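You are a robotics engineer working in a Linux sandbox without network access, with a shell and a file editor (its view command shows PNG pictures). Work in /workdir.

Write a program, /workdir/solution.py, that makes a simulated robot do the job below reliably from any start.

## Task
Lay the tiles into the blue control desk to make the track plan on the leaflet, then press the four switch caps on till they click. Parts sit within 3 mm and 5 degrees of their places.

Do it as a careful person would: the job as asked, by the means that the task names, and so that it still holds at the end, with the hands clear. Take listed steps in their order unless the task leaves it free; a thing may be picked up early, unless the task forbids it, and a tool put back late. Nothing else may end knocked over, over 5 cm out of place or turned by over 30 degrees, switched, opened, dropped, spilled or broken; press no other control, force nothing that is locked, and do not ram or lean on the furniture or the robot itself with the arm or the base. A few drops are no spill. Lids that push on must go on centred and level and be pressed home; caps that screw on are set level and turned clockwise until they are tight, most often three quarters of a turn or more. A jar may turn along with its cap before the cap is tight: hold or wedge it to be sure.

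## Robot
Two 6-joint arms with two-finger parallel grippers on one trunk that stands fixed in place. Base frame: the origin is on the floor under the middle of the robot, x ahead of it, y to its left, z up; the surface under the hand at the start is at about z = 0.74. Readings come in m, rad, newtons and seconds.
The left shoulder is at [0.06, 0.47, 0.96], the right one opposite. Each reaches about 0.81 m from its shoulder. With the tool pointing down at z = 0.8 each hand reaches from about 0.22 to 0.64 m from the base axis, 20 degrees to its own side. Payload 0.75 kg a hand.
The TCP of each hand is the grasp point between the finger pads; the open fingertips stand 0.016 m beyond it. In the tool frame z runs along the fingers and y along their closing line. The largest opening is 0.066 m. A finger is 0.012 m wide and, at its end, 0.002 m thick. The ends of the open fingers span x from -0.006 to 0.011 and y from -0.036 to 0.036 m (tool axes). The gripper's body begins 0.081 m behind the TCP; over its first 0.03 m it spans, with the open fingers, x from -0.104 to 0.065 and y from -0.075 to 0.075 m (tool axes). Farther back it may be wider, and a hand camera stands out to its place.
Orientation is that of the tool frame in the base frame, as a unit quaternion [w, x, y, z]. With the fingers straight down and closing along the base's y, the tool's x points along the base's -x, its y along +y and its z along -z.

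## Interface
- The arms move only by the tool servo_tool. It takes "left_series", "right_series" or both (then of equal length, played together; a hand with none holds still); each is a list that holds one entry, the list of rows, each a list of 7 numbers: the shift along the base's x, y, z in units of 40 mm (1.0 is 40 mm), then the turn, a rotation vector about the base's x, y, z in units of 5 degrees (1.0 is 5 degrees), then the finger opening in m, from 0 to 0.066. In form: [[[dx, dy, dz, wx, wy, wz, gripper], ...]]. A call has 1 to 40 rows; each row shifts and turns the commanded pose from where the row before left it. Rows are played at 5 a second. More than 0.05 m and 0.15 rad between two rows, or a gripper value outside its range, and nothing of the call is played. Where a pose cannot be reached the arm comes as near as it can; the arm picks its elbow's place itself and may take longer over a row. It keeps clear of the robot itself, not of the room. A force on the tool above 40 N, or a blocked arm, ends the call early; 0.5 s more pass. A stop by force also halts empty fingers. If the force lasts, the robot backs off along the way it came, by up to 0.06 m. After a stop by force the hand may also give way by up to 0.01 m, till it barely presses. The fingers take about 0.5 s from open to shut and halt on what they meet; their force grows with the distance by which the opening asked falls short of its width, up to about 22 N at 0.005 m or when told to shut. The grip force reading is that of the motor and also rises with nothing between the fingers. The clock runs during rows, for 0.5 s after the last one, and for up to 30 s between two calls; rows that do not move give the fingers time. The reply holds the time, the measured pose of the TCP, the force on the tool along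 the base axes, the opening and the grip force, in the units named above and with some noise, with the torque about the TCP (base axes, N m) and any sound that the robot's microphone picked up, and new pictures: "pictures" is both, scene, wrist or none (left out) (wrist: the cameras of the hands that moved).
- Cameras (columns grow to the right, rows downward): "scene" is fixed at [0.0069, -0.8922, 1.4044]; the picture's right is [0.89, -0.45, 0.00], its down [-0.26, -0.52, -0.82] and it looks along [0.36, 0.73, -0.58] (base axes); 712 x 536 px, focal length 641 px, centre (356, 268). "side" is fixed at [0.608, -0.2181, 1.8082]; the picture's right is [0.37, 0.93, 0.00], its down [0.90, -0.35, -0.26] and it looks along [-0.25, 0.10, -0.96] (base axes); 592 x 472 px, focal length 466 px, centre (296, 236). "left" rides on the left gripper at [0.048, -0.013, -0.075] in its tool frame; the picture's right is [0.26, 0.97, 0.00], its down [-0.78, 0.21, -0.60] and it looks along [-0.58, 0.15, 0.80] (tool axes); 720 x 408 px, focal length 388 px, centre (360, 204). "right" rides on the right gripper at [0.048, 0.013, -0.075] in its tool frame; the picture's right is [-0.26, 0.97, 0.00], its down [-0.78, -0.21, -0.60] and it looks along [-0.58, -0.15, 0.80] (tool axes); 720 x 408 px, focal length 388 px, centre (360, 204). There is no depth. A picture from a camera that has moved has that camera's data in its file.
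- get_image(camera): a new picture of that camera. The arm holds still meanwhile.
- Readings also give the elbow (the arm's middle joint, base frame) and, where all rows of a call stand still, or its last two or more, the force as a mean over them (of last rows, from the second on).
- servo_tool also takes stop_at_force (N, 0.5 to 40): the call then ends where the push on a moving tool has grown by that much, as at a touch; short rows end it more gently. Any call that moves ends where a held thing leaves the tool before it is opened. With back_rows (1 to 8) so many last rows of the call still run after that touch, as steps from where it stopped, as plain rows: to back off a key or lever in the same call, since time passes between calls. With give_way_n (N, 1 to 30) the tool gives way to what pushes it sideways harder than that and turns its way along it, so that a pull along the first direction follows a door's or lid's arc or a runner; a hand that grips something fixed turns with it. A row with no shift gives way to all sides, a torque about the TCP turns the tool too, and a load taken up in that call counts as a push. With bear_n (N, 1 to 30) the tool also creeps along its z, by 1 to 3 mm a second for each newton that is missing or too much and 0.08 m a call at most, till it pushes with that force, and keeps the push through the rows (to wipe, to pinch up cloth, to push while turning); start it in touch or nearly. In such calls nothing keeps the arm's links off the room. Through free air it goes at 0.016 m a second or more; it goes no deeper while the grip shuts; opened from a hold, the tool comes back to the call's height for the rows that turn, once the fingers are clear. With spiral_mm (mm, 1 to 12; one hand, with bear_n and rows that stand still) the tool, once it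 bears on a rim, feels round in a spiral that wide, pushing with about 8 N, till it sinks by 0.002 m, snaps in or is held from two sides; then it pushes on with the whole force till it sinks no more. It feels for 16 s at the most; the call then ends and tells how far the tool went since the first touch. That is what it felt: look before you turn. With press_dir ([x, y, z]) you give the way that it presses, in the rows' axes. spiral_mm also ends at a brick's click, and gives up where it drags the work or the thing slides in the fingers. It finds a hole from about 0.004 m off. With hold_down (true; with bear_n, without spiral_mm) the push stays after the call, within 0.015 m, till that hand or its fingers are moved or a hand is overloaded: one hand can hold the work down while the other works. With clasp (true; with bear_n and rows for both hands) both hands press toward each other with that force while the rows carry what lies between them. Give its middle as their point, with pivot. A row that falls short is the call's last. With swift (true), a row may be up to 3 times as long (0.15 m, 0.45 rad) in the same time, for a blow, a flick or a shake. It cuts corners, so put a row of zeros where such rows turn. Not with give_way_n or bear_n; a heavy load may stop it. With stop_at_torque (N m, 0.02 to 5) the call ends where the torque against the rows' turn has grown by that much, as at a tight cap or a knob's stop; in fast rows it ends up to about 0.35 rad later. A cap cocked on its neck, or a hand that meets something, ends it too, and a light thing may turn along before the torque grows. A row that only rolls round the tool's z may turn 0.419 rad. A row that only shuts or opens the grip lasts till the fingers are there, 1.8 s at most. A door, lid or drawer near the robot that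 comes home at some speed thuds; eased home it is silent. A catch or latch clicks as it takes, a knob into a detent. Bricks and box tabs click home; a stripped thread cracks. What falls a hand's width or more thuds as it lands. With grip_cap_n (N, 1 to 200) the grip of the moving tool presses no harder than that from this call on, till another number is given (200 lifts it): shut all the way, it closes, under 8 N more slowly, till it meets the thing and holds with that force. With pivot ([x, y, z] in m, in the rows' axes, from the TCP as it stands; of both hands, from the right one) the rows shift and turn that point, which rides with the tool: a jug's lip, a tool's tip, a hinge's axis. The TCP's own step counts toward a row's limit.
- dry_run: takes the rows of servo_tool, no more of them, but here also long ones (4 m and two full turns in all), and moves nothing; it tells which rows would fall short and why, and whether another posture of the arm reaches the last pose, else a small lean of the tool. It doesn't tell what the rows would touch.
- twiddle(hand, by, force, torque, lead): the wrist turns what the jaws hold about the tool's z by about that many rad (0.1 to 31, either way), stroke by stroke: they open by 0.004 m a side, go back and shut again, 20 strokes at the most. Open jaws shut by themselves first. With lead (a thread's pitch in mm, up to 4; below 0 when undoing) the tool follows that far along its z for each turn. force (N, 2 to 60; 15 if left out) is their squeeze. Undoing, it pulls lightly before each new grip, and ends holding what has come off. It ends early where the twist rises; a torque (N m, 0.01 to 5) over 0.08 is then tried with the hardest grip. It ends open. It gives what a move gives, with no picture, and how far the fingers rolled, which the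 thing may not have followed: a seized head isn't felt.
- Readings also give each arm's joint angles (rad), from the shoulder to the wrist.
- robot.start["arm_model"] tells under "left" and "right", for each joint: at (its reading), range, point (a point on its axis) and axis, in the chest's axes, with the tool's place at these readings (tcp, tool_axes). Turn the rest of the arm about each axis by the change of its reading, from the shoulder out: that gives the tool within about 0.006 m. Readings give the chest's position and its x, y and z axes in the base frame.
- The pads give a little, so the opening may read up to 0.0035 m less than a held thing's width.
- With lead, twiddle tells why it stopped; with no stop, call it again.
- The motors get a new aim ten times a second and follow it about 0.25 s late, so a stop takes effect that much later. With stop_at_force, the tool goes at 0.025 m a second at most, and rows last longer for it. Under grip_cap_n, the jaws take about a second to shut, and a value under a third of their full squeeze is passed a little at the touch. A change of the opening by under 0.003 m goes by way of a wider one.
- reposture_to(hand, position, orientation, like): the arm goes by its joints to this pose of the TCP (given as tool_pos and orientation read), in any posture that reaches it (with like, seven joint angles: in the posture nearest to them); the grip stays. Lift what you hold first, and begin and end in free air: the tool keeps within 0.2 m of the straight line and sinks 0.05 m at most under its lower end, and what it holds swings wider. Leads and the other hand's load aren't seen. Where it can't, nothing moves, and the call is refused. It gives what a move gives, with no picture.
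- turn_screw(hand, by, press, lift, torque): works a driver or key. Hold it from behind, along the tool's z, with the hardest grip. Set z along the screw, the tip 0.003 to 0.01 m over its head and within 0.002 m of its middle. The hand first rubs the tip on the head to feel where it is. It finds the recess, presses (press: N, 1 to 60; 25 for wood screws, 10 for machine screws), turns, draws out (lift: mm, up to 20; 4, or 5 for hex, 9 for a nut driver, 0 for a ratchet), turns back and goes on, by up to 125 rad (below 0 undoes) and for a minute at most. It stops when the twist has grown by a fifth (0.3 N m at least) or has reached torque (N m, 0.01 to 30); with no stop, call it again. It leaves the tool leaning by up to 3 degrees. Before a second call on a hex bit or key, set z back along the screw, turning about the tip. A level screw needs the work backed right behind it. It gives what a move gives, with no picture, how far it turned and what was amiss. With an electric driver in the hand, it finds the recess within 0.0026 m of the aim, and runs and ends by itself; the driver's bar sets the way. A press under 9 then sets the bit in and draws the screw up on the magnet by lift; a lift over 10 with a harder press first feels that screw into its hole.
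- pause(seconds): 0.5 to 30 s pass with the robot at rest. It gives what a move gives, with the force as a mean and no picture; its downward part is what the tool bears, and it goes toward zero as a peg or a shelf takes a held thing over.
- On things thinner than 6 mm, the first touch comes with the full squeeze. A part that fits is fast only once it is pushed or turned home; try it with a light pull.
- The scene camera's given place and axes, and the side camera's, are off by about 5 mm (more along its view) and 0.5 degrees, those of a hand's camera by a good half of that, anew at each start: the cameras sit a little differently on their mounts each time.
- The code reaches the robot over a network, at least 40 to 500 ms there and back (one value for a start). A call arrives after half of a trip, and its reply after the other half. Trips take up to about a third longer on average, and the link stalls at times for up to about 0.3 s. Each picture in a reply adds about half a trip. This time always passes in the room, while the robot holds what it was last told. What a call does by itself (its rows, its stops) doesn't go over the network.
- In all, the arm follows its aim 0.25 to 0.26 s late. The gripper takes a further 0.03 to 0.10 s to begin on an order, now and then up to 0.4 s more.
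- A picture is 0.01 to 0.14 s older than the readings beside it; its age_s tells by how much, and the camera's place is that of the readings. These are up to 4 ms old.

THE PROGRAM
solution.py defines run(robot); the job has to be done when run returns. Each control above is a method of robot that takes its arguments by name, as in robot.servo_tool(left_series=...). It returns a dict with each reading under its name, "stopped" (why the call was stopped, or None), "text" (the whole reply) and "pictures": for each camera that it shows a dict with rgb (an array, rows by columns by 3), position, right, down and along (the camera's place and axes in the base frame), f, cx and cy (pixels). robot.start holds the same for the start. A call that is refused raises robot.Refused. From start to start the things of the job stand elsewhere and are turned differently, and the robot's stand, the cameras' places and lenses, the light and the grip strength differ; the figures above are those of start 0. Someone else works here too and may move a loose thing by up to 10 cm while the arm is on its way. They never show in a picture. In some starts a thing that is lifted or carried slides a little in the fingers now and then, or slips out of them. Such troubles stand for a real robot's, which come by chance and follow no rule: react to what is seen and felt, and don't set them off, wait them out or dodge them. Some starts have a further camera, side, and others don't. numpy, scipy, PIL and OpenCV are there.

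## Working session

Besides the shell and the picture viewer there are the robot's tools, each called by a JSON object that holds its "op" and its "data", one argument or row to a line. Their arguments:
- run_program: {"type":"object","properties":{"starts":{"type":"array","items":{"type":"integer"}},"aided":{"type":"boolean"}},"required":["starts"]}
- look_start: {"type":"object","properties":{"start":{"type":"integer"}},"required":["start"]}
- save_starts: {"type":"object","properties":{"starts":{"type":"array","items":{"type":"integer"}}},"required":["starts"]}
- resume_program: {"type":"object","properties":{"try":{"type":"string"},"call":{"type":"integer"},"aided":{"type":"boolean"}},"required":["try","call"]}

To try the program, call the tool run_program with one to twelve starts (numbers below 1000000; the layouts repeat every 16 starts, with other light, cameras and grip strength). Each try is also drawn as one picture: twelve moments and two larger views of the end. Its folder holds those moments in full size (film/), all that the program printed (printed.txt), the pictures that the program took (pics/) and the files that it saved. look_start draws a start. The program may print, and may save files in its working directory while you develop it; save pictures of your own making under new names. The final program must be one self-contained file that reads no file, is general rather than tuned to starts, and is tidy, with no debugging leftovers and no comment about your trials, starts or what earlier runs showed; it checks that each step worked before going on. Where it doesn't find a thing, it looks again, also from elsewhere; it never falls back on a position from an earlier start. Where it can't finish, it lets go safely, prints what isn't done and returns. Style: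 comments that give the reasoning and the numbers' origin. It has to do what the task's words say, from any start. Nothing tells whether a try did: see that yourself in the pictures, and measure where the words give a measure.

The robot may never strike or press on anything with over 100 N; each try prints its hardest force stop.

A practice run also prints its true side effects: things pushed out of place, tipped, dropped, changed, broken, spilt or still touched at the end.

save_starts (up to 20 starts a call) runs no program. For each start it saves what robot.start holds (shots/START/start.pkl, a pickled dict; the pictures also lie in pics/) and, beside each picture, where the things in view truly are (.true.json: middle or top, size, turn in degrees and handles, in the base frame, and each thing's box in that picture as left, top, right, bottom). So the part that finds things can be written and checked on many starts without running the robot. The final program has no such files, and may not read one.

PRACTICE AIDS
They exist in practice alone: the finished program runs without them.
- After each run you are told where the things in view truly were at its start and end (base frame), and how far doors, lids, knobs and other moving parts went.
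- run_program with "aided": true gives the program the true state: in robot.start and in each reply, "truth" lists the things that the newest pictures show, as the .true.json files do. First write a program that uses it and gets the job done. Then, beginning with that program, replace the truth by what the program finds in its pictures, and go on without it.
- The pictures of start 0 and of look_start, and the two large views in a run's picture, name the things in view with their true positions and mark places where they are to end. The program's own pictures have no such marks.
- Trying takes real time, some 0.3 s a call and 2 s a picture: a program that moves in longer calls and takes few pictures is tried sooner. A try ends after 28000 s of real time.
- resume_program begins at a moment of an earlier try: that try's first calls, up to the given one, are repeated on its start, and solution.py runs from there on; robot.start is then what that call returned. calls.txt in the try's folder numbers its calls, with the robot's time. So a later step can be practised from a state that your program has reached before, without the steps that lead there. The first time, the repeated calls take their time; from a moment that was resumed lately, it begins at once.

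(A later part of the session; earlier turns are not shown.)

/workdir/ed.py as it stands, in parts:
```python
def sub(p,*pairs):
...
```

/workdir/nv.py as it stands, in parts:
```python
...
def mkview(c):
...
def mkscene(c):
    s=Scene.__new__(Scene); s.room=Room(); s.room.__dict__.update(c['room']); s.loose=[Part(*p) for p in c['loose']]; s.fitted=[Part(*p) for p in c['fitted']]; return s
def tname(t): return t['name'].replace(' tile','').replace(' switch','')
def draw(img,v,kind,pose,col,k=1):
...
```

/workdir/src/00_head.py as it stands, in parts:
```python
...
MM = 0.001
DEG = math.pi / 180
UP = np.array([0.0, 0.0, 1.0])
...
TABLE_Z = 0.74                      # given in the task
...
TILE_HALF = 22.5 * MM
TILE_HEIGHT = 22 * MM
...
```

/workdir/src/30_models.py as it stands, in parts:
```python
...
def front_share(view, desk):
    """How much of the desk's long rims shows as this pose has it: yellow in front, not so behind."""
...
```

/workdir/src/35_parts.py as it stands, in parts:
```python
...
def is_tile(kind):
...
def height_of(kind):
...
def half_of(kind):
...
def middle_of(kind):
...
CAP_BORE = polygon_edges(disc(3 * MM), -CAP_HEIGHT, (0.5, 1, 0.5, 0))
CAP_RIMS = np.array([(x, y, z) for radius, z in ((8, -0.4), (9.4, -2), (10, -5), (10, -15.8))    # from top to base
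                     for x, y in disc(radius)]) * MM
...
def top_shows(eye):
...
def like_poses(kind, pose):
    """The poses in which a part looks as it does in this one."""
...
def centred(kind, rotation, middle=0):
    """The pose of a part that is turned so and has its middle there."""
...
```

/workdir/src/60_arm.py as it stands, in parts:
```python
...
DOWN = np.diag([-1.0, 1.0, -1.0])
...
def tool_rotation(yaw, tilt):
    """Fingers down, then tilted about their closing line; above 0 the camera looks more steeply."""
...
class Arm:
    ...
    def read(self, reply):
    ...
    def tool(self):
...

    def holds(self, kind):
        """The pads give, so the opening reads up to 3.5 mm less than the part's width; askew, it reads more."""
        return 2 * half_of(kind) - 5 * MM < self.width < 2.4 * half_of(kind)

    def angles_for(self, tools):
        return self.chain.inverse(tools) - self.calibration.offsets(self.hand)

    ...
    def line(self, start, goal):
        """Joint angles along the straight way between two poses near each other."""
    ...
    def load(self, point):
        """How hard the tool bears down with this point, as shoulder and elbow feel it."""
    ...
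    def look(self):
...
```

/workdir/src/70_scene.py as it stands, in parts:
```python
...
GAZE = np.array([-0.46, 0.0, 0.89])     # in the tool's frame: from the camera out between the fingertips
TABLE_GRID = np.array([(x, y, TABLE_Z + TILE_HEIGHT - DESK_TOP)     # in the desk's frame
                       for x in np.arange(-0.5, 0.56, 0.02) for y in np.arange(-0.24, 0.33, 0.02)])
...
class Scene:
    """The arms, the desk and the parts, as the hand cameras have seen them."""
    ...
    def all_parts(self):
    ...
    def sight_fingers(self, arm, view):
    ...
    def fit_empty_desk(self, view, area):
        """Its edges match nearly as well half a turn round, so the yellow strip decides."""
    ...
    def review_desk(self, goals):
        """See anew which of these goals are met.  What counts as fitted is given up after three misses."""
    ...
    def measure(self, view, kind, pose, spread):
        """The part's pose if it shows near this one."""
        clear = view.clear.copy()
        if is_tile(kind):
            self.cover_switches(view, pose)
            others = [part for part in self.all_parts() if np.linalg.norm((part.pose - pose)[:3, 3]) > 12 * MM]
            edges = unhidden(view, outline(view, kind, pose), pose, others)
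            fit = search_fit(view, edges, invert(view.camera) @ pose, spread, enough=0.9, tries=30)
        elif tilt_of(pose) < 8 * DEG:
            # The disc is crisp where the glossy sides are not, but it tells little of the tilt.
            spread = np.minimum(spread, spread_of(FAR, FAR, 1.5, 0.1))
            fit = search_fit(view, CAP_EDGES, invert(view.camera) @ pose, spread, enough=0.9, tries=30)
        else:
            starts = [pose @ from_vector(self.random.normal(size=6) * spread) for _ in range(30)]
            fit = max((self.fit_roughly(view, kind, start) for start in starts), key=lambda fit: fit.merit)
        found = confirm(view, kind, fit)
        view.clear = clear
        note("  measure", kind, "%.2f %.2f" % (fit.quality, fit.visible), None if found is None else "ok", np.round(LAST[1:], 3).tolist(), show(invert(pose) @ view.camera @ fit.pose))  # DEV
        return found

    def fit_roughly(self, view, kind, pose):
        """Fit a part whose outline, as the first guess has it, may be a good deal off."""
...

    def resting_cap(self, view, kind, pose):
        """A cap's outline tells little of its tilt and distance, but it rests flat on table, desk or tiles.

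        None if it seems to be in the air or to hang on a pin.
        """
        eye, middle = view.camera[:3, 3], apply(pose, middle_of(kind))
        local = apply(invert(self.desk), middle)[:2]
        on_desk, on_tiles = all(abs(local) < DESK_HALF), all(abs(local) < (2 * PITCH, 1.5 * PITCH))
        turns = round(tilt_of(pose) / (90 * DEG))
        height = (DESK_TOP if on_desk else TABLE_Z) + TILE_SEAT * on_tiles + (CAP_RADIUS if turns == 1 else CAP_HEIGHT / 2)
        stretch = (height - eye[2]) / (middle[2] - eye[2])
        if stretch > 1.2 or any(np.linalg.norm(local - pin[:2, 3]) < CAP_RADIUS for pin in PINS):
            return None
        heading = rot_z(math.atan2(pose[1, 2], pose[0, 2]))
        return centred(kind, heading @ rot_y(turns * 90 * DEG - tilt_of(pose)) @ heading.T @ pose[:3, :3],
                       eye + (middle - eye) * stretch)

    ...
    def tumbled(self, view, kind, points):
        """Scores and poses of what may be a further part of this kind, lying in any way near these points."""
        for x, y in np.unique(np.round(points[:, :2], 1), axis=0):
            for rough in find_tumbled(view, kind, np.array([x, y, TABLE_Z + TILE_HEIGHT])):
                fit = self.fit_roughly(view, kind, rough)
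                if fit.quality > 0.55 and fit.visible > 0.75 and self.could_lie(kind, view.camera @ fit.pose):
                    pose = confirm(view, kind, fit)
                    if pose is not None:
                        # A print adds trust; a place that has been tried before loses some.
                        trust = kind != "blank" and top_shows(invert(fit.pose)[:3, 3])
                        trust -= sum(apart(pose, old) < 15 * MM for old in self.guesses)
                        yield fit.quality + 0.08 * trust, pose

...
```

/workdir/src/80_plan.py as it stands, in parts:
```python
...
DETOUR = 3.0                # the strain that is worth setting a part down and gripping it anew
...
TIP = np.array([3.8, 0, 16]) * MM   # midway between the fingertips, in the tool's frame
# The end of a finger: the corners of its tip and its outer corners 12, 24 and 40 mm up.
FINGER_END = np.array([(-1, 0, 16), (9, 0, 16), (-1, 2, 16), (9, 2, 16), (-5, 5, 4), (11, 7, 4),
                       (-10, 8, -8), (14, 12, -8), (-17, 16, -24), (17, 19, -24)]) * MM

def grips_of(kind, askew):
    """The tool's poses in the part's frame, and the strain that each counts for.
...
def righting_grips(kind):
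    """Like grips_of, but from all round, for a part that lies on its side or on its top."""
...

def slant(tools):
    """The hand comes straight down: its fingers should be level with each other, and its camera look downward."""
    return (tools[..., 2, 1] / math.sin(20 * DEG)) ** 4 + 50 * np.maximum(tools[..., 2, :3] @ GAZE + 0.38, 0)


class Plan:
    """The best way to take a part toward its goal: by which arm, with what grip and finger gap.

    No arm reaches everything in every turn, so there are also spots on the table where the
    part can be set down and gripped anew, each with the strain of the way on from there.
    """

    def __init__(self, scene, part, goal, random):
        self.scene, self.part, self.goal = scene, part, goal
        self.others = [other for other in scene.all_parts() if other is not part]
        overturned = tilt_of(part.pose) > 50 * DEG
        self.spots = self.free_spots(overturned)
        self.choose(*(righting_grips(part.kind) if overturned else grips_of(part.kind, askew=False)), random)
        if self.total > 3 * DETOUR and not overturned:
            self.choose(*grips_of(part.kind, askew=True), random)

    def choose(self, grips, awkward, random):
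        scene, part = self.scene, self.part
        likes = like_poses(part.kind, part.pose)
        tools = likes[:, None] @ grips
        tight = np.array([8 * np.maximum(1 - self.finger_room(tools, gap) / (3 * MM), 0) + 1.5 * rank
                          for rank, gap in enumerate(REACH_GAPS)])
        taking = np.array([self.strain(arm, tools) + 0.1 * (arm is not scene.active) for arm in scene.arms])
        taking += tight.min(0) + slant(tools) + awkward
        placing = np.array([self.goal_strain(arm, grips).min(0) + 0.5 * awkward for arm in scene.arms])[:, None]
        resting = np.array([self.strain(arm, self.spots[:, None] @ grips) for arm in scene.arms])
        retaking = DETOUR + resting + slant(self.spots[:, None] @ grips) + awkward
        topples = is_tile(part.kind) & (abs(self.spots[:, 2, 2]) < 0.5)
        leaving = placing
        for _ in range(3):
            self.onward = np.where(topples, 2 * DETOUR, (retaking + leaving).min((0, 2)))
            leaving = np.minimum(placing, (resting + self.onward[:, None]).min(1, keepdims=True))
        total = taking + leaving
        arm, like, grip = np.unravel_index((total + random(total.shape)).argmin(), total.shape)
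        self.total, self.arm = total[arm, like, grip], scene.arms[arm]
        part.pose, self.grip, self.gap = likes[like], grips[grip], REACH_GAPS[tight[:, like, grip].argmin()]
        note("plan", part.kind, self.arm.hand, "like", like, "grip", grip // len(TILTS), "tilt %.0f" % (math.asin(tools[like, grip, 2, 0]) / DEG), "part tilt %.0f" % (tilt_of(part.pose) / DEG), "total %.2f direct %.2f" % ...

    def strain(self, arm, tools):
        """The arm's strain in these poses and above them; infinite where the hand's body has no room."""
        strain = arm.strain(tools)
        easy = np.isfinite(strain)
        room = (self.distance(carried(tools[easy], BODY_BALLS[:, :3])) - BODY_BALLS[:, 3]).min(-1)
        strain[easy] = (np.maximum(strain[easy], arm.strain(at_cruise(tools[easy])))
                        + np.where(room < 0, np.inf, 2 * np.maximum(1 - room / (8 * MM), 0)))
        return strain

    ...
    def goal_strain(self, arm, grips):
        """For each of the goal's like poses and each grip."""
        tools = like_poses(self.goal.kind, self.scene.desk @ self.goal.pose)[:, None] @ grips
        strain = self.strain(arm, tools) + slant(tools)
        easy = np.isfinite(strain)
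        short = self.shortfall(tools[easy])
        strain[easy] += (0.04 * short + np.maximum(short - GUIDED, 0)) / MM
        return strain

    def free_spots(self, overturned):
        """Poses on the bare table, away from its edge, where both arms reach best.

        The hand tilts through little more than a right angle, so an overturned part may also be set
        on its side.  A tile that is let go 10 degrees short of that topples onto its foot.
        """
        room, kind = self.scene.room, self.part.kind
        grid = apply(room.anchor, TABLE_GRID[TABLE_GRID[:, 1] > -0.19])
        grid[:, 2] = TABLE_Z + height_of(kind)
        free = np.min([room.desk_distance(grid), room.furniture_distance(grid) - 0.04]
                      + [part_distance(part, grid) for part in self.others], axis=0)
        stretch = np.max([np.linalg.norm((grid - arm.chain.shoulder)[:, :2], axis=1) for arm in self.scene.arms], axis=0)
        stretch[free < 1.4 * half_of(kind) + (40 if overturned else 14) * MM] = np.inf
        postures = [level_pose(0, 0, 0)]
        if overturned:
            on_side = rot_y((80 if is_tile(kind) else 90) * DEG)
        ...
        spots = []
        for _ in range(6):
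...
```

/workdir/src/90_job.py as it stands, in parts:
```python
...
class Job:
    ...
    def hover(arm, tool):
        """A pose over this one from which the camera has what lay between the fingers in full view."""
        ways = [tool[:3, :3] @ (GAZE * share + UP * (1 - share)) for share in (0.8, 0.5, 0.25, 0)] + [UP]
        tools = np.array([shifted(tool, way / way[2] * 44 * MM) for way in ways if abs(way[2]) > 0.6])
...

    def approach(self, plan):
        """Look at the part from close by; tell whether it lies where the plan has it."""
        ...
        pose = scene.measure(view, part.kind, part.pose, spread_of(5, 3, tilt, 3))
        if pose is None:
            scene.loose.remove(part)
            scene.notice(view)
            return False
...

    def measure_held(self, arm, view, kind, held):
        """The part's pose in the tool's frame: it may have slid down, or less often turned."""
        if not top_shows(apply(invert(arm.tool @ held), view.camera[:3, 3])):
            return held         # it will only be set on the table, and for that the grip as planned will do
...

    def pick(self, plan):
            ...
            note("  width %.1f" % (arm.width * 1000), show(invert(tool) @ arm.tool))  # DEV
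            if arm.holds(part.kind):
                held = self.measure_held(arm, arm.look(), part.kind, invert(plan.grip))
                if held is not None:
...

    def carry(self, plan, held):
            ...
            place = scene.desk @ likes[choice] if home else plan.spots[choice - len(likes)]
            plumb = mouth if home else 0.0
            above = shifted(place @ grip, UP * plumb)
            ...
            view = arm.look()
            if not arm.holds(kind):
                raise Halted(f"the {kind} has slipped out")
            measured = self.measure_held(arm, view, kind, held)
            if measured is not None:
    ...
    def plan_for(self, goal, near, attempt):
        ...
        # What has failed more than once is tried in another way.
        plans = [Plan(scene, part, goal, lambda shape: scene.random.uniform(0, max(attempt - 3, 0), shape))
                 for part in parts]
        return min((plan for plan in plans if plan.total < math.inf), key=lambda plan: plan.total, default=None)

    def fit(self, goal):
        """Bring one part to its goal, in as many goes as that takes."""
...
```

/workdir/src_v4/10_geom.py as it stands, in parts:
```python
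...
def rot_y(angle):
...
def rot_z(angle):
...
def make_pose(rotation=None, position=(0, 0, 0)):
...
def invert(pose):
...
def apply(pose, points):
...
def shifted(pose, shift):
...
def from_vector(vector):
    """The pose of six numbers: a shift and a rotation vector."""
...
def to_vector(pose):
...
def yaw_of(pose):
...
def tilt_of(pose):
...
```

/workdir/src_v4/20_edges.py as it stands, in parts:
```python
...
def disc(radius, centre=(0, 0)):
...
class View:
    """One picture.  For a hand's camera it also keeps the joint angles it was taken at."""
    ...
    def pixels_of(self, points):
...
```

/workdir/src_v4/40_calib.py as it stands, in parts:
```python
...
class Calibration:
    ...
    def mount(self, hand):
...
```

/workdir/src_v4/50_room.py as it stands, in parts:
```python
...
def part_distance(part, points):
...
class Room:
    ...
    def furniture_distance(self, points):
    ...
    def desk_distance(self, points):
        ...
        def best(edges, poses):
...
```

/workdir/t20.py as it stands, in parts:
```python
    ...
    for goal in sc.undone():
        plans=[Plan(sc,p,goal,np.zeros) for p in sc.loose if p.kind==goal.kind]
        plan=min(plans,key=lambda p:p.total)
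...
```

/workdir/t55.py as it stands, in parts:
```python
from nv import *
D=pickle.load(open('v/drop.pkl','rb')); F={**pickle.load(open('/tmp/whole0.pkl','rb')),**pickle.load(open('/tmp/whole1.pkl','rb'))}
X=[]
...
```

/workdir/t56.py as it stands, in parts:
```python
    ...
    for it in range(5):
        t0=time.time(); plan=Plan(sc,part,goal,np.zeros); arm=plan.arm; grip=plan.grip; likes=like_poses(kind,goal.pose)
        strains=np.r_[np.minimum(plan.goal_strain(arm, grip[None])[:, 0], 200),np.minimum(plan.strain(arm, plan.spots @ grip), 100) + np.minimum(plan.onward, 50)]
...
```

```bash
cd /workdir && sed -i 's/s=Scene.__new__(Scene);/s=Scene.__new__(Scene); s.guesses=[]; s.random=np.random.default_rng(0);/' nv.py; cat > t57.py <<'E'
from nv import *
import os
DD=pickle.load(open('v/desks2.pkl','rb'))
class R: pass
out=[]
for s in sorted(map(int,os.listdir('shots')))[int(sys.argv[1])::2]:
    r=R(); r.start=pickle.load(open(f'shots/{s}/start.pkl','rb')); sc=Scene(r); line=[]
    for arm in sc.arms:
        v=View(r.start['pictures'][arm.hand],arm.hand,arm.q,arm.width); sc.sight_fingers(arm,v)
        y=arm.tool[1,3]; f=sc.fit_empty_desk(v,(.15,.75,y-.35,y+.35)); p=v.camera@f.pose; fs=front_share(v,p)
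        ok=f.quality>.82 and f.visible>.5 and fs>.75; d=invert(DD[s%16][0])@p
        right=np.linalg.norm(d[:2,3])<.04 and abs(yaw_of(d))<.3
        line.append('%s%s %.2f %.2f %.2f %s'%('+' if ok else '-','' if right else 'WRONG' if ok else 'w',f.quality,f.visible,fs,'' if arm in sc.open_views else 'NOFINGERS'))
    out.append('%d %s | %s'%(s,*line))
print('\n'.join(out))
E
export OMP_NUM_THREADS=1 OPENBLAS_NUM_THREADS=1; python3 t57.py 0 > /tmp/o0 2>&1 & python3 t57.py 1 > /tmp/o1 2>&1; wait; paste /tmp/o0 /tmp/o1; (timeout 3000 python3 t53.py 0 > /tmp/o0 2>&1 &) ; (timeout 3000 python3 t53.py 1 > /tmp/o1 2>&1 &); sleep 12; cat /tmp/o0 /tmp/o1
```

```text
0 + 1.00 0.64 1.00  | -w 0.13 0.54 1.00 	1 + 1.00 0.62 1.00  | -w 0.10 0.52 1.00 
2 + 0.99 0.70 1.00  | -w 0.12 0.86 0.91 	3 + 1.00 0.86 1.00  | -w 0.13 0.56 1.00 
4 + 1.00 0.61 1.00  | -w 0.16 0.59 1.00 	5 + 0.95 0.80 1.00  | -w 0.30 0.51 0.88 
6 + 0.98 0.93 1.00  | -w 0.13 0.53 1.00 	7 + 0.95 0.77 1.00  | -w 0.07 0.67 1.00 
8 + 0.96 1.00 1.00  | -w 0.30 0.38 1.00 	9 + 1.00 0.80 1.00  | -w 0.17 0.64 1.00 
10 + 0.96 0.97 1.00  | -w 0.15 0.56 1.00 	11 + 0.95 0.90 1.00  | -w 0.14 0.82 1.00 
12 + 1.00 0.65 1.00  | -w 0.14 0.63 1.00 	13 - 1.00 0.45 1.00  | -w 0.13 0.63 1.00 
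14 + 0.96 0.86 1.00  | -w 0.11 0.65 1.00 	15 + 1.00 0.58 1.00  | -w 0.14 0.64 0.91 
100 + 1.00 0.63 1.00  | -w 0.14 0.44 1.00 	101 + 0.95 0.92 1.00  | -w 0.33 0.43 1.00 
102 + 0.95 0.91 1.00  | -w 0.17 0.84 0.90 	103 + 1.00 0.63 1.00  | -w 0.13 0.68 1.00 
104 + 0.95 0.90 1.00  | -w 0.29 0.44 1.00 	105 + 1.00 0.80 1.00  | -w 0.13 0.65 1.00 
106 + 0.96 0.98 1.00  | -w 0.18 0.83 0.83 	107 + 1.00 0.96 1.00  | -w 0.17 0.74 1.00 
108 + 0.95 0.89 1.00  | -w 0.13 0.63 1.00 	109 + 1.00 0.52 1.00  | -w 0.07 0.64 1.00 
110 + 0.96 0.98 1.00  | -w 0.13 0.51 1.00 	111 + 0.97 0.96 1.00  | -w 0.14 0.71 1.00 
112 + 1.00 0.62 1.00  | -w 0.14 0.64 1.00 	113 + 0.96 0.93 1.00  | -w 0.08 0.78 0.68 
114 + 0.96 0.95 1.00  | -w 0.16 0.67 0.70 	115 + 0.94 0.77 1.00  | -w 0.11 0.57 1.00 
116 + 1.00 0.62 1.00  | -w 0.08 0.91 0.50 	117 + 0.94 0.79 0.95  | -w 0.24 0.48 1.00 
118 + 0.95 0.94 1.00  | -w 0.17 0.67 0.84 	119 + 1.00 0.64 1.00  | - 1.00 0.32 0.90 
```

```bash
cd /workdir && python3 - <<'E'
from ed import sub
sub('80_plan.py',
('''def slant(tools):''','''def rough_grips(part):
    """Like grips_of, but from above and across the middle, for a tile that leans at an odd angle."""
    middle = apply(part.pose, middle_of(part.kind))
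    grips, strains = [], []
    for yaw, tilt, height in itertools.product(range(0, 360, 15), range(-15, 31, 15), (-6, 0, 6)):
        rotation = tool_rotation(yaw * DEG, tilt * DEG)
        grips.append(invert(part.pose) @ make_pose(rotation, middle + UP * height * MM - rotation @ TIP))
        strains.append(3 + height / 6 + (tilt / 30) ** 2)
    return np.array(grips), np.array(strains)


def slant(tools):'''),
('''    part can be set down and gripped anew, each with the strain of the way on from there.
    """

    def __init__(self, scene, part, goal, random):
        self.scene, self.part, self.goal = scene, part, goal
        self.others = [other for other in scene.all_parts() if other is not part]
        overturned = tilt_of(part.pose) > 50 * DEG
        self.spots = self.free_spots(overturned)
        self.choose(*(righting_grips(part.kind) if overturned else grips_of(part.kind, askew=False)), random)
        if self.total > 3 * DETOUR and not overturned:
            self.choose(*grips_of(part.kind, askew=True), random)
''','''    part can be set down and gripped anew, each with the strain of the way on from there.
    A rough plan only takes a leaning tile to such a spot, where it settles by itself.
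    """

    def __init__(self, scene, part, goal, rough, random):
        self.scene, self.part, self.goal, self.rough = scene, part, goal, rough
        self.others = [other for other in scene.all_parts() if other is not part or rough]
        kind = part.kind
        if rough:
            self.spots = self.free_spots([(part.pose[:3, :3], TILE_HEIGHT / 2)], margin=35 * MM)
            self.choose(*rough_grips(part), random)
        elif tilt_of(part.pose) > 50 * DEG:
            # The hand tilts through little more than a right angle, so the way may lead over the part's side.
            # A tile that is let go 10 degrees short of that topples onto its foot.
            sides = [(rot_y((80 if is_tile(kind) else 90) * DEG) @ rot_z(turn * 90 * DEG), half_of(kind))
                     for turn in range(4)]
            self.spots = self.free_spots(sides + [(way, height_of(kind) / 2) for way in (np.eye(3), DOWN)], margin=35 * MM)
            self.choose(*righting_grips(kind), random)
        else:
            self.spots = self.free_spots([(np.eye(3), height_of(kind) / 2)], margin=14 * MM)
            self.choose(*grips_of(kind, askew=False), random)
            if self.total > 3 * DETOUR:
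                self.choose(*grips_of(kind, askew=True), random)
'''),
('''        likes = like_poses(part.kind, part.pose)
''','''        likes = part.pose[None] if self.rough else like_poses(part.kind, part.pose)
'''),
('topples = is_tile(part.kind) & (abs','topples = self.rough | is_tile(part.kind) & (abs'),
('''        strain = self.strain(arm, tools) + slant(tools)
''','''        if self.rough:
            return np.full(tools.shape[:2], np.inf)
        strain = self.strain(arm, tools) + slant(tools)
'''),
('''(-1, 0, 16), (9, 0, 16), (-1, 2, 16), (9, 2, 16), (-5, 5, 4), (11, 7, 4),
                       (-10, 8, -8), (14, 12, -8), (-17, 16, -24), (17, 19, -24)]) * MM''','''(-1, 0, 16), (9, 0, 16), (-1, 2, 16), (9, 2, 16), (-5, 5, 4), (11, 7, 4), (-10, 8, -8),
                       (14, 12, -8), (-17, 16, -24), (17, 19, -24), (3, 0, 4), (2, 0, -8)]) * MM'''),
('''the corners of its tip and its outer corners 12, 24 and 40 mm up.''','''the corners of its tip, its outer corners 12, 24 and 40 mm up, and its pad.'''))
s=open('src/80_plan.py').read()
a=s.index('    def free_spots(')
s=s[:a]+'''    def free_spots(self, postures, margin):
        """Poses on the bare table, away from its edge, where both arms reach best.

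        A posture is a rotation of the part and the height of its middle over the table.
        """
        room, kind = self.scene.room, self.part.kind
        grid = apply(room.anchor, TABLE_GRID[TABLE_GRID[:, 1] > -0.19])
        grid[:, 2] = TABLE_Z + height_of(kind)
        free = np.min([room.desk_distance(grid), room.furniture_distance(grid) - 0.04]
                      + [part_distance(part, grid) for part in self.others], axis=0)
        stretch = np.max([np.linalg.norm((grid - arm.chain.shoulder)[:, :2], axis=1) for arm in self.scene.arms], axis=0)
        stretch[free < 1.4 * half_of(kind) + margin] = np.inf
        spots = []
        for _ in range(6):
            x, y, _ = spot = grid[stretch.argmin()]
            stretch[np.linalg.norm(grid - spot, axis=1) < 0.035] = np.inf
            spots += [centred(kind, rot_z(turn * DEG) @ rotation, (x, y, TABLE_Z + height))
                      for turn in range(0, 360, 15) for rotation, height in postures]
        return np.array(spots)
'''
open('src/80_plan.py','w').write(s)
s=open('src/90_job.py').read()
a=s.index('        ways = [tool[:3, :3] @ (GAZE'); b=s.index('    def approach(')
s=s[:a]+'''        upright = to_vector(invert(tool) @ make_pose(tool_rotation(yaw_of(tool @ make_pose(DOWN)), 0), tool[:3, 3]))
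        tools = []
        for turned in (tool @ from_vector(upright * share) for share in (0, 0.5, 1)):
            ways = [turned[:3, :3] @ (GAZE * share + UP * (1 - share)) for share in (0.8, 0.5, 0.25, 0)] + [UP]
            tools += [shifted(turned, way / way[2] * 44 * MM) for way in ways if abs(way[2]) > 0.6]
        tools = np.array(tools)
        # How far the part would show toward the picture's top edge, which lies at about 0.5.
        seen = np.array([apply(invert(pose @ arm.calibration.mount(arm.hand)), apply(tool, TIP / 2)) for pose in tools])
        off_centre = np.maximum(-seen[:, 1] / seen[:, 2] - 0.22, 0)
        return tools[(np.minimum(arm.strain(tools), 99) + 15 * off_centre).round().argmin()]

'''+s[b:]
open('src/90_job.py','w').write(s)
sub('90_job.py',
('''        if pose is None:
            scene.loose.remove(part)''','''        if pose is None and plan.rough:
            return True
        if pose is None:
            scene.loose.remove(part)'''),
('''    def measure_held(self, arm, view, kind, held):
        """The part's pose in the tool's frame: it may have slid down, or less often turned."""
        if not top_shows(''','''    def measure_held(self, plan, view, held):
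        """The part's pose in the tool's frame: it may have slid down, or less often turned."""
        arm, kind = plan.arm, plan.part.kind
        if plan.rough or not top_shows('''),
('self.measure_held(arm, arm.look(), part.kind, invert(plan.grip))','self.measure_held(plan, arm.look(), invert(plan.grip))'),
('self.measure_held(arm, view, kind, held)','self.measure_held(plan, view, held)'),
('if arm.holds(part.kind):','if plan.is_held():'),('if not arm.holds(kind):','if not plan.is_held():'),
('plumb = mouth if home else 0.0','plumb = mouth if home else TILE_HALF * plan.rough'),
('''        plans = [Plan(scene, part, goal, lambda shape: scene.random.uniform(0, max(attempt - 3, 0), shape))
                 for part in parts]
        return min((plan for plan in plans if plan.total < math.inf), key=lambda plan: plan.total, default=None)
''','''        random = functools.partial(scene.random.uniform, 0, max(attempt - 3, 0))
        plans = [Plan(scene, part, goal, False, random) for part in parts]
        plans += [Plan(scene, part, goal, True, random) for part in parts
                  if is_tile(part.kind) and math.sin(tilt_of(part.pose)) > 0.25]
        plan = min(plans, key=lambda plan: plan.total + 2 * random(), default=None)
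        if plan is None or plan.total < math.inf:
            return plan
        scene.loose = [part for part in scene.loose if part not in parts]       # it may have been seen wrongly
        return None
'''),
('''        for _ in range(3):
            for goal in goals:
                self.fit(goal)
            self.scene.review_desk(goals)
            if all(goal in self.scene.fitted for goal in goals):
                return
''','''        for _ in range(3):
            for goal in goals:
                self.fit(goal)
            if set(goals) <= set(self.scene.fitted):
                self.scene.review_desk(goals)
            if set(goals) <= set(self.scene.fitted):
                return
'''))
s=open('src/60_arm.py').read()
a=s.index('    def holds(self'); b=s.index('    def angles_for'); open('src/60_arm.py','w').write(s[:a]+s[b:])
sub('80_plan.py',('''    def strain(self, arm, tools):''','''    def is_held(self):
        """The pads give, so the opening reads up to 3.5 mm less than the part's width; askew, it reads more."""
        share = self.arm.width / (2 * half_of(self.part.kind) - 3.5 * MM)
        return share > 0.2 if self.rough else 0.95 < share < 1.35

    def strain(self, arm, tools):'''))
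E
sed -i 's/Plan(sc,p,goal,np.zeros)/Plan(sc,p,goal,False,np.zeros)/' t20.py; sed -i 's/Plan(sc,part,goal,np.zeros)/Plan(sc,part,goal,False,np.zeros)/' t56.py
sleep 330; ./build.sh; pgrep -f t53; python3 t54.py
```

```text
2076 solution.py
7118
7120
7122
7123
('cap', 'down') 7 right [0.   0.51 0.86 0.88 0.94] wrong [0.67 0.69 0.72 0.75]
('cap', 'side') 27 right [0.   0.   0.64 0.73 0.84] wrong [0.61 0.67 0.73 0.77]
('cap', 'up') 19 right [0.   0.84 0.87 0.89 1.05] wrong [0.55 0.6  0.66 0.73]
('tile', 'down') 24 right [0.   0.   0.54 0.86 0.94] wrong [0.59 0.64 0.7  0.72]
('tile', 'side') 24 right [0.   0.   0.   0.94 1.02] wrong [0.67 0.69 0.73 0.94]
('tile', 'up') 36 right [0.   0.99 1.05 1.07 1.08] wrong [0.64 0.77 0.84 1.03]
2
```

```bash
cd /workdir && sleep 170; pgrep -f t53; cat > t58.py <<'E'
from nv import *
D=pickle.load(open('v/drop.pkl','rb')); F={**pickle.load(open('/tmp/whole0.pkl','rb')),**pickle.load(open('/tmp/whole1.pkl','rb'))}
X=[]
for i,(L,_) in sorted(F.items()):
    c=D[i]; t=c['t']; kind=c['kind']; mid=np.array(t['centre'])
    if is_tile(kind) or t['tilt']<45: continue
    R=[(q,p) for q,p in L if np.linalg.norm(apply(p,middle_of(kind))-mid)<.017]
    if not R: continue
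    q,p=max(R,key=lambda x:x[0]); v=mkview(c)
    img=cv2.resize(cv2.imread(c['file']),None,fx=4,fy=4,interpolation=cv2.INTER_CUBIC); draw(img,v,kind,p,(0,0,255),4)
    im=cv2.resize(cv2.getRectSubPix(img,(240,240),tuple(4*v.pixels_of(apply(p,middle_of(kind))))),(175,175),interpolation=cv2.INTER_AREA)
    cv2.putText(im,'%d %.2f t%.0f'%(i,q,t['tilt']),(2,14),0,.45,(255,0,255),1); X.append(im)
X=X[:32]; X+=[X[0]*0]*(-len(X)%8); cv2.imwrite('v/m.png',np.vstack([np.hstack(X[i:i+8]) for i in range(0,len(X),8)]))
E
python3 t58.py
```

```text
7120
7123
```

View /workdir/v/m.png

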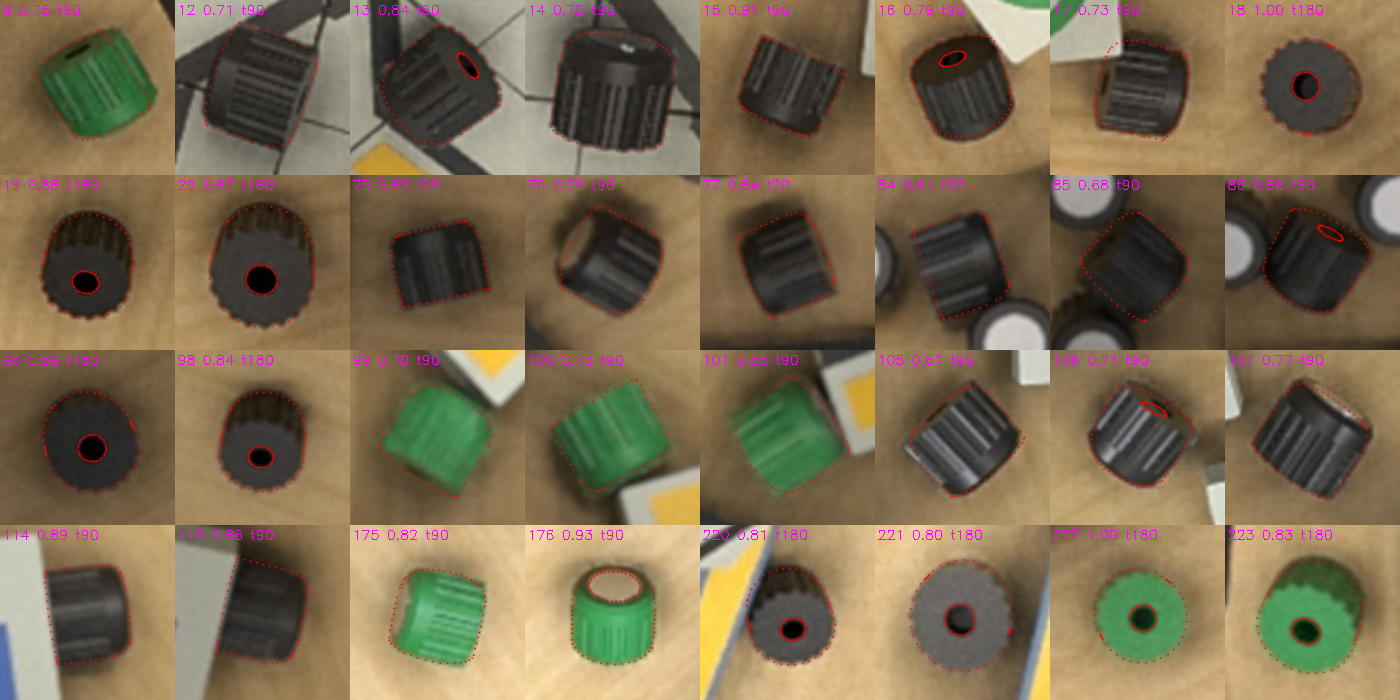

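```bash
cd /workdir && pgrep -f t53; cat > t59.py <<'E'
import nv
from nv import *
D=pickle.load(open('v/drop.pkl','rb')); F={**pickle.load(open('/tmp/whole0.pkl','rb')),**pickle.load(open('/tmp/whole1.pkl','rb'))}
C=[]; swapped={9,12,14,17,101,105,106,115}
for i,(L,_) in sorted(F.items()):
    c=D[i]; t=c['t']; kind=c['kind']; mid=np.array(t['centre'])
    if is_tile(kind) or not 45<t['tilt']<120 or i>180 or i in (85,): continue
    R=[(q,p) for q,p in L if np.linalg.norm(apply(p,middle_of(kind))-mid)<.017]
    if not R: continue
    q,p=max(R,key=lambda x:x[0]); C.append((i,mkview(c),mkscene(c),kind,p))
def flip(kind,p,a=math.pi): return centred(kind,rot_z(a)@p[:3,:3],apply(p,middle_of(kind)))
def ev(P):
    nv.CAP_RIMS=np.array([(x,y,z) for r,z in np.reshape(P,(-1,2)) for x,y in disc(r)])*MM
    return np.array([[s.fit_roughly(v,k,q).quality for q in (p,flip(k,p),flip(k,p,1.57))] for i,v,s,k,p in C])
P=np.array([8,-.4,9.4,-2,10,-5,10,-15.8]); best=ev(P)[:,:2].max(1).mean(); print(best)
for step in (.4,.4,.2,.2):
    for j in range(8):
        for d in (step,-step):
            Q=P.copy(); Q[j]+=d; q=ev(Q)[:,:2].max(1).mean()
            if q>best+.001: best,P=q,Q; break
    print(P,best)
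np.set_printoptions(precision=2)
print(' '.join('%d:%s'%(c[0],e) for c,e in zip(C,ev(P))))
E
python3 t59.py
```

```text
0.7690256603300082
[  8.4   0.    9.8  -2.   10.4  -5.   10.4 -15.8] 0.8392898828977333
[  8.8   0.    9.4  -1.6  10.   -5.   10.4 -15.8] 0.8525563607085346
[  8.8   0.2   9.4  -1.4  10.   -5.2  10.4 -15.8] 0.8615782603310117
[  8.8   0.2   9.4  -1.4  10.   -5.4  10.4 -15.8] 0.8636572066964585
9:[0.76 0.64 1.  ] 12:[0.66 0.97 0.5 ] 13:[0.83 0.37 0.46] 14:[0.86 0.57 0.64] 15:[1.   0.78 0.52] 16:[0.98 0.52 0.59] 17:[0.66 0.83 0.53] 75:[0.98 0.74 0.57] 76:[0.64 0.83 0.39] 77:[0.74 0.98 0.38] 84:[0.88 0.71 0.6 ] 86:[0.95 0.76 0.67] 99:[0.76 0.47 0.31] 100:[0.66 0.53 0.43] 101:[0.5  0.64 0.53] 105:[0.6  0.72 0.54] 106:[0.9  0.76 0.67] 107:[0.84 0.66 0.52] 114:[0.97 0.66 0.45] 116:[0.81 0.64 0.27] 175:[0.88 0.68 0.9 ] 176:[0.99 0.45 0.43]
```

```bash
cd /workdir && python3 - <<'E'
from ed import sub
sub('35_parts.py',('((8, -0.4), (9.4, -2), (10, -5), (10, -15.8))    # from top to base','((8.8, 0), (9.5, -1.4), (10.1, -5.4), (10.4, -15.8))'))
sub('70_scene.py',('''            starts = [pose @ from_vector(self.random.normal(size=6) * spread) for _ in range(30)]
''','''            # From afar, a cap's ends and sides are easily taken for each other.
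            middles = apply(pose, middle_of(kind)) + self.random.normal(size=(72, 3)) * spread[:3]
            starts = [centred(kind, rot_z(i * 15 * DEG) @ pose[:3, :3], middle) for i, middle in enumerate(middles)]
'''))
E
./build.sh; python3 t54.py; python3 t55.py
```

```text
2078 solution.py
('cap', 'down') 15 right [0.   0.27 0.74 0.83 0.87] wrong [0.62 0.65 0.69 0.75]
('cap', 'side') 33 right [0.   0.   0.68 0.73 0.82] wrong [0.61 0.66 0.73 0.77]
('cap', 'up') 21 right [0.   0.78 0.87 0.89 1.02] wrong [0.57 0.59 0.66 0.73]
('tile', 'down') 42 right [0.   0.   0.84 0.9  0.94] wrong [0.62 0.66 0.7  0.73]
('tile', 'side') 39 right [0.   0.   0.88 0.99 1.02] wrong [0.62 0.68 0.71 0.94]
('tile', 'up') 56 right [0.   0.99 1.05 1.07 1.08] wrong [0.61 0.74 0.84 1.03]
2
```

View /workdir/v/m.png

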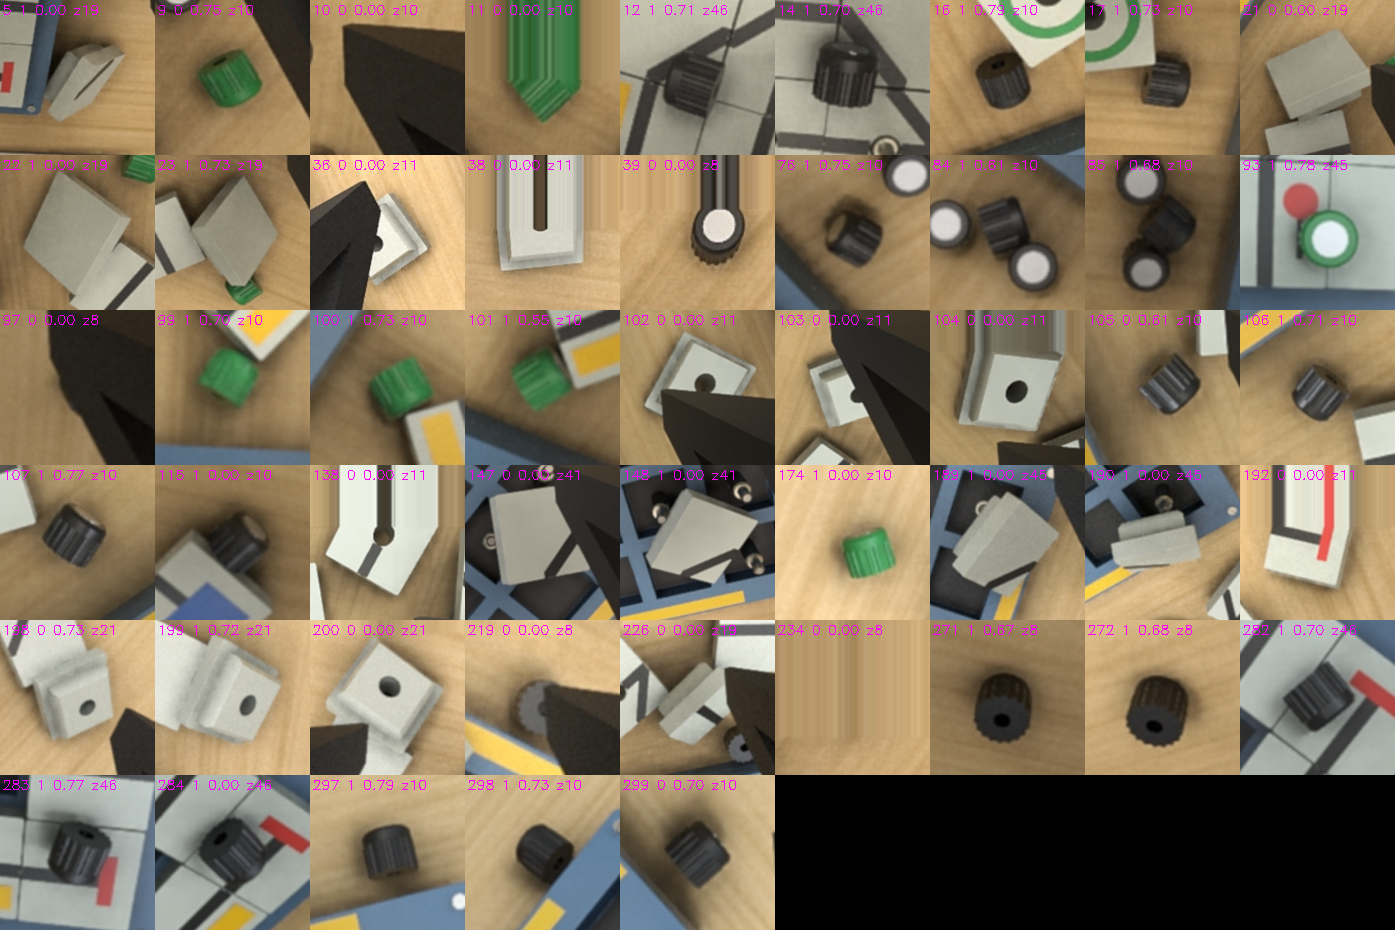

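```bash
cd /workdir && python3 - <<'E'
from ed import sub
sub('70_scene.py',('''            # From afar, a cap's ends and sides are easily taken for each other.
            middles = apply(pose, middle_of(kind)) + self.random.normal(size=(72, 3)) * spread[:3]
            starts = [centred(kind, rot_z(i * 15 * DEG) @ pose[:3, :3], middle) for i, middle in enumerate(middles)]
            fit = max((self.fit_roughly(view, kind, start) for start in starts), key=lambda fit: fit.merit)
''','''            fit = self.fit_turned(view, kind, pose, self.random.normal(size=(72, 3)) * spread[:3])
'''),
('''    def resting_cap(self''','''    def fit_turned(self, view, kind, pose, shifts):
        """The best of fits that begin turned all round: a cap's ends and sides are easily taken for each other."""
        middles, step = apply(pose, middle_of(kind)) + shifts, 2 * math.pi / len(shifts)
        starts = [centred(kind, rot_z(i * step) @ pose[:3, :3], middle) for i, middle in enumerate(middles)]
        return max((self.fit_roughly(view, kind, start) for start in starts), key=lambda fit: fit.merit)

    def resting_cap(self'''),
('''                fit = self.fit_roughly(view, kind, rough)
''','''                fit = self.fit_roughly(view, kind, rough)
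                if fit.quality > 0.5 and not is_tile(kind):
                    fit = self.fit_turned(view, kind, view.camera @ fit.pose, np.zeros((4, 3)))
'''))
E
./build.sh; cat t45.py t46.py; python3 t46.py; export OMP_NUM_THREADS=1 OPENBLAS_NUM_THREADS=1; python3 t45.py 0 & python3 t45.py 1; wait; python3 t46.py
```

```text
2083 solution.py
from nv import *
res=[]
C=cases(); C=[c for c in C if not (c['run']=='012_start13' and c['p']>130)][int(sys.argv[1])::2]
for c in C:
    v=mkview(c); s=mkscene(c); s.loose=[]; s.notice(v)
    T=[t for t in c['truth'] if t['centre'][2]<.755 and (t['name'].endswith('tile') or t['name'].endswith('cap'))]
    for p in s.loose:
        ok=any(tname(t)==p.kind and np.linalg.norm(p.pose[:2,3]-t['centre'][:2])<.02 for t in T)
        res.append(('tp' if ok else 'fp',c['run'],c['p'],p.kind,getattr(p,'q',0),v.pixels_of(p.pose[:3,3]).round()))
    for t in T:
        top=np.array(t['centre'])+UP*t['size'][2]/2
        if shows_well(v,v.camera,top[None])[0] and s.room.in_sight(v.camera[:3,3],top[None])[0] and not any(tname(t)==p.kind and np.linalg.norm(p.pose[:2,3]-t['centre'][:2])<.02 for p in s.loose):
            res.append(('fn',c['run'],c['p'],tname(t),0,v.pixels_of(top).round()))
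pickle.dump(res,open(f'/tmp/res{sys.argv[1]}.pkl','wb'))
import pickle,numpy as np
R=pickle.load(open('/tmp/res0.pkl','rb'))+pickle.load(open('/tmp/res1.pkl','rb'))
q=np.array([r[4] for r in R if r[0]=='tp' and 'cap' not in r[3]]); print('tp',len(q),np.percentile(q,[0,.5,1,2,5,10,50]).round(2), 'blank',np.sort([r[4] for r in R if r[0]=='tp' and r[3]=='blank'])[:8].round(2),'caps',sum(r[0]=='tp' and 'cap' in r[3] for r in R))
for k in ('fp','fn'):
    X=[r for r in R if r[0]==k]; print(k,len(X),'; '.join('%s p%d %s %.2f %s'%(r[1][2:].replace('_start','/'),*r[2:]) for r in X[:30]))
tp 815 [0.82 0.84 0.88 0.94 0.97 0.97 0.99] blank [0.82 0.83 0.83 0.83 0.84 0.84 0.87 0.88] caps 378
fp 10 2/0 p14 blank 0.56 [581. 135.]; 2/10 p26 platform 0.45 [307. 197.]; 2/11 p100 points 0.89 [470. 320.]; 2/4 p5 buffer stop 0.74 [499. 320.]; 2/5 p22 straight 0.76 [ 32. 181.]; 4/14 p26 blank 0.68 [308. 110.]; 2/3 p13 buffer stop 0.66 [451. 236.]; 2/5 p15 blank 0.56 [621. 118.]; 4/14 p25 blank 0.76 [305. 184.]; 4/14 p122 blank 0.71 [471.  57.]
fn 1 2/4 p5 buffer stop 0.00 [479. 337.]
tp 816 [0. 0. 0. 0. 0. 0. 0.] blank [0 0 0 0 0 0 0 0] caps 377
fp 1 2/11 p100 points 0.00 [470. 320.]
fn 0 
```

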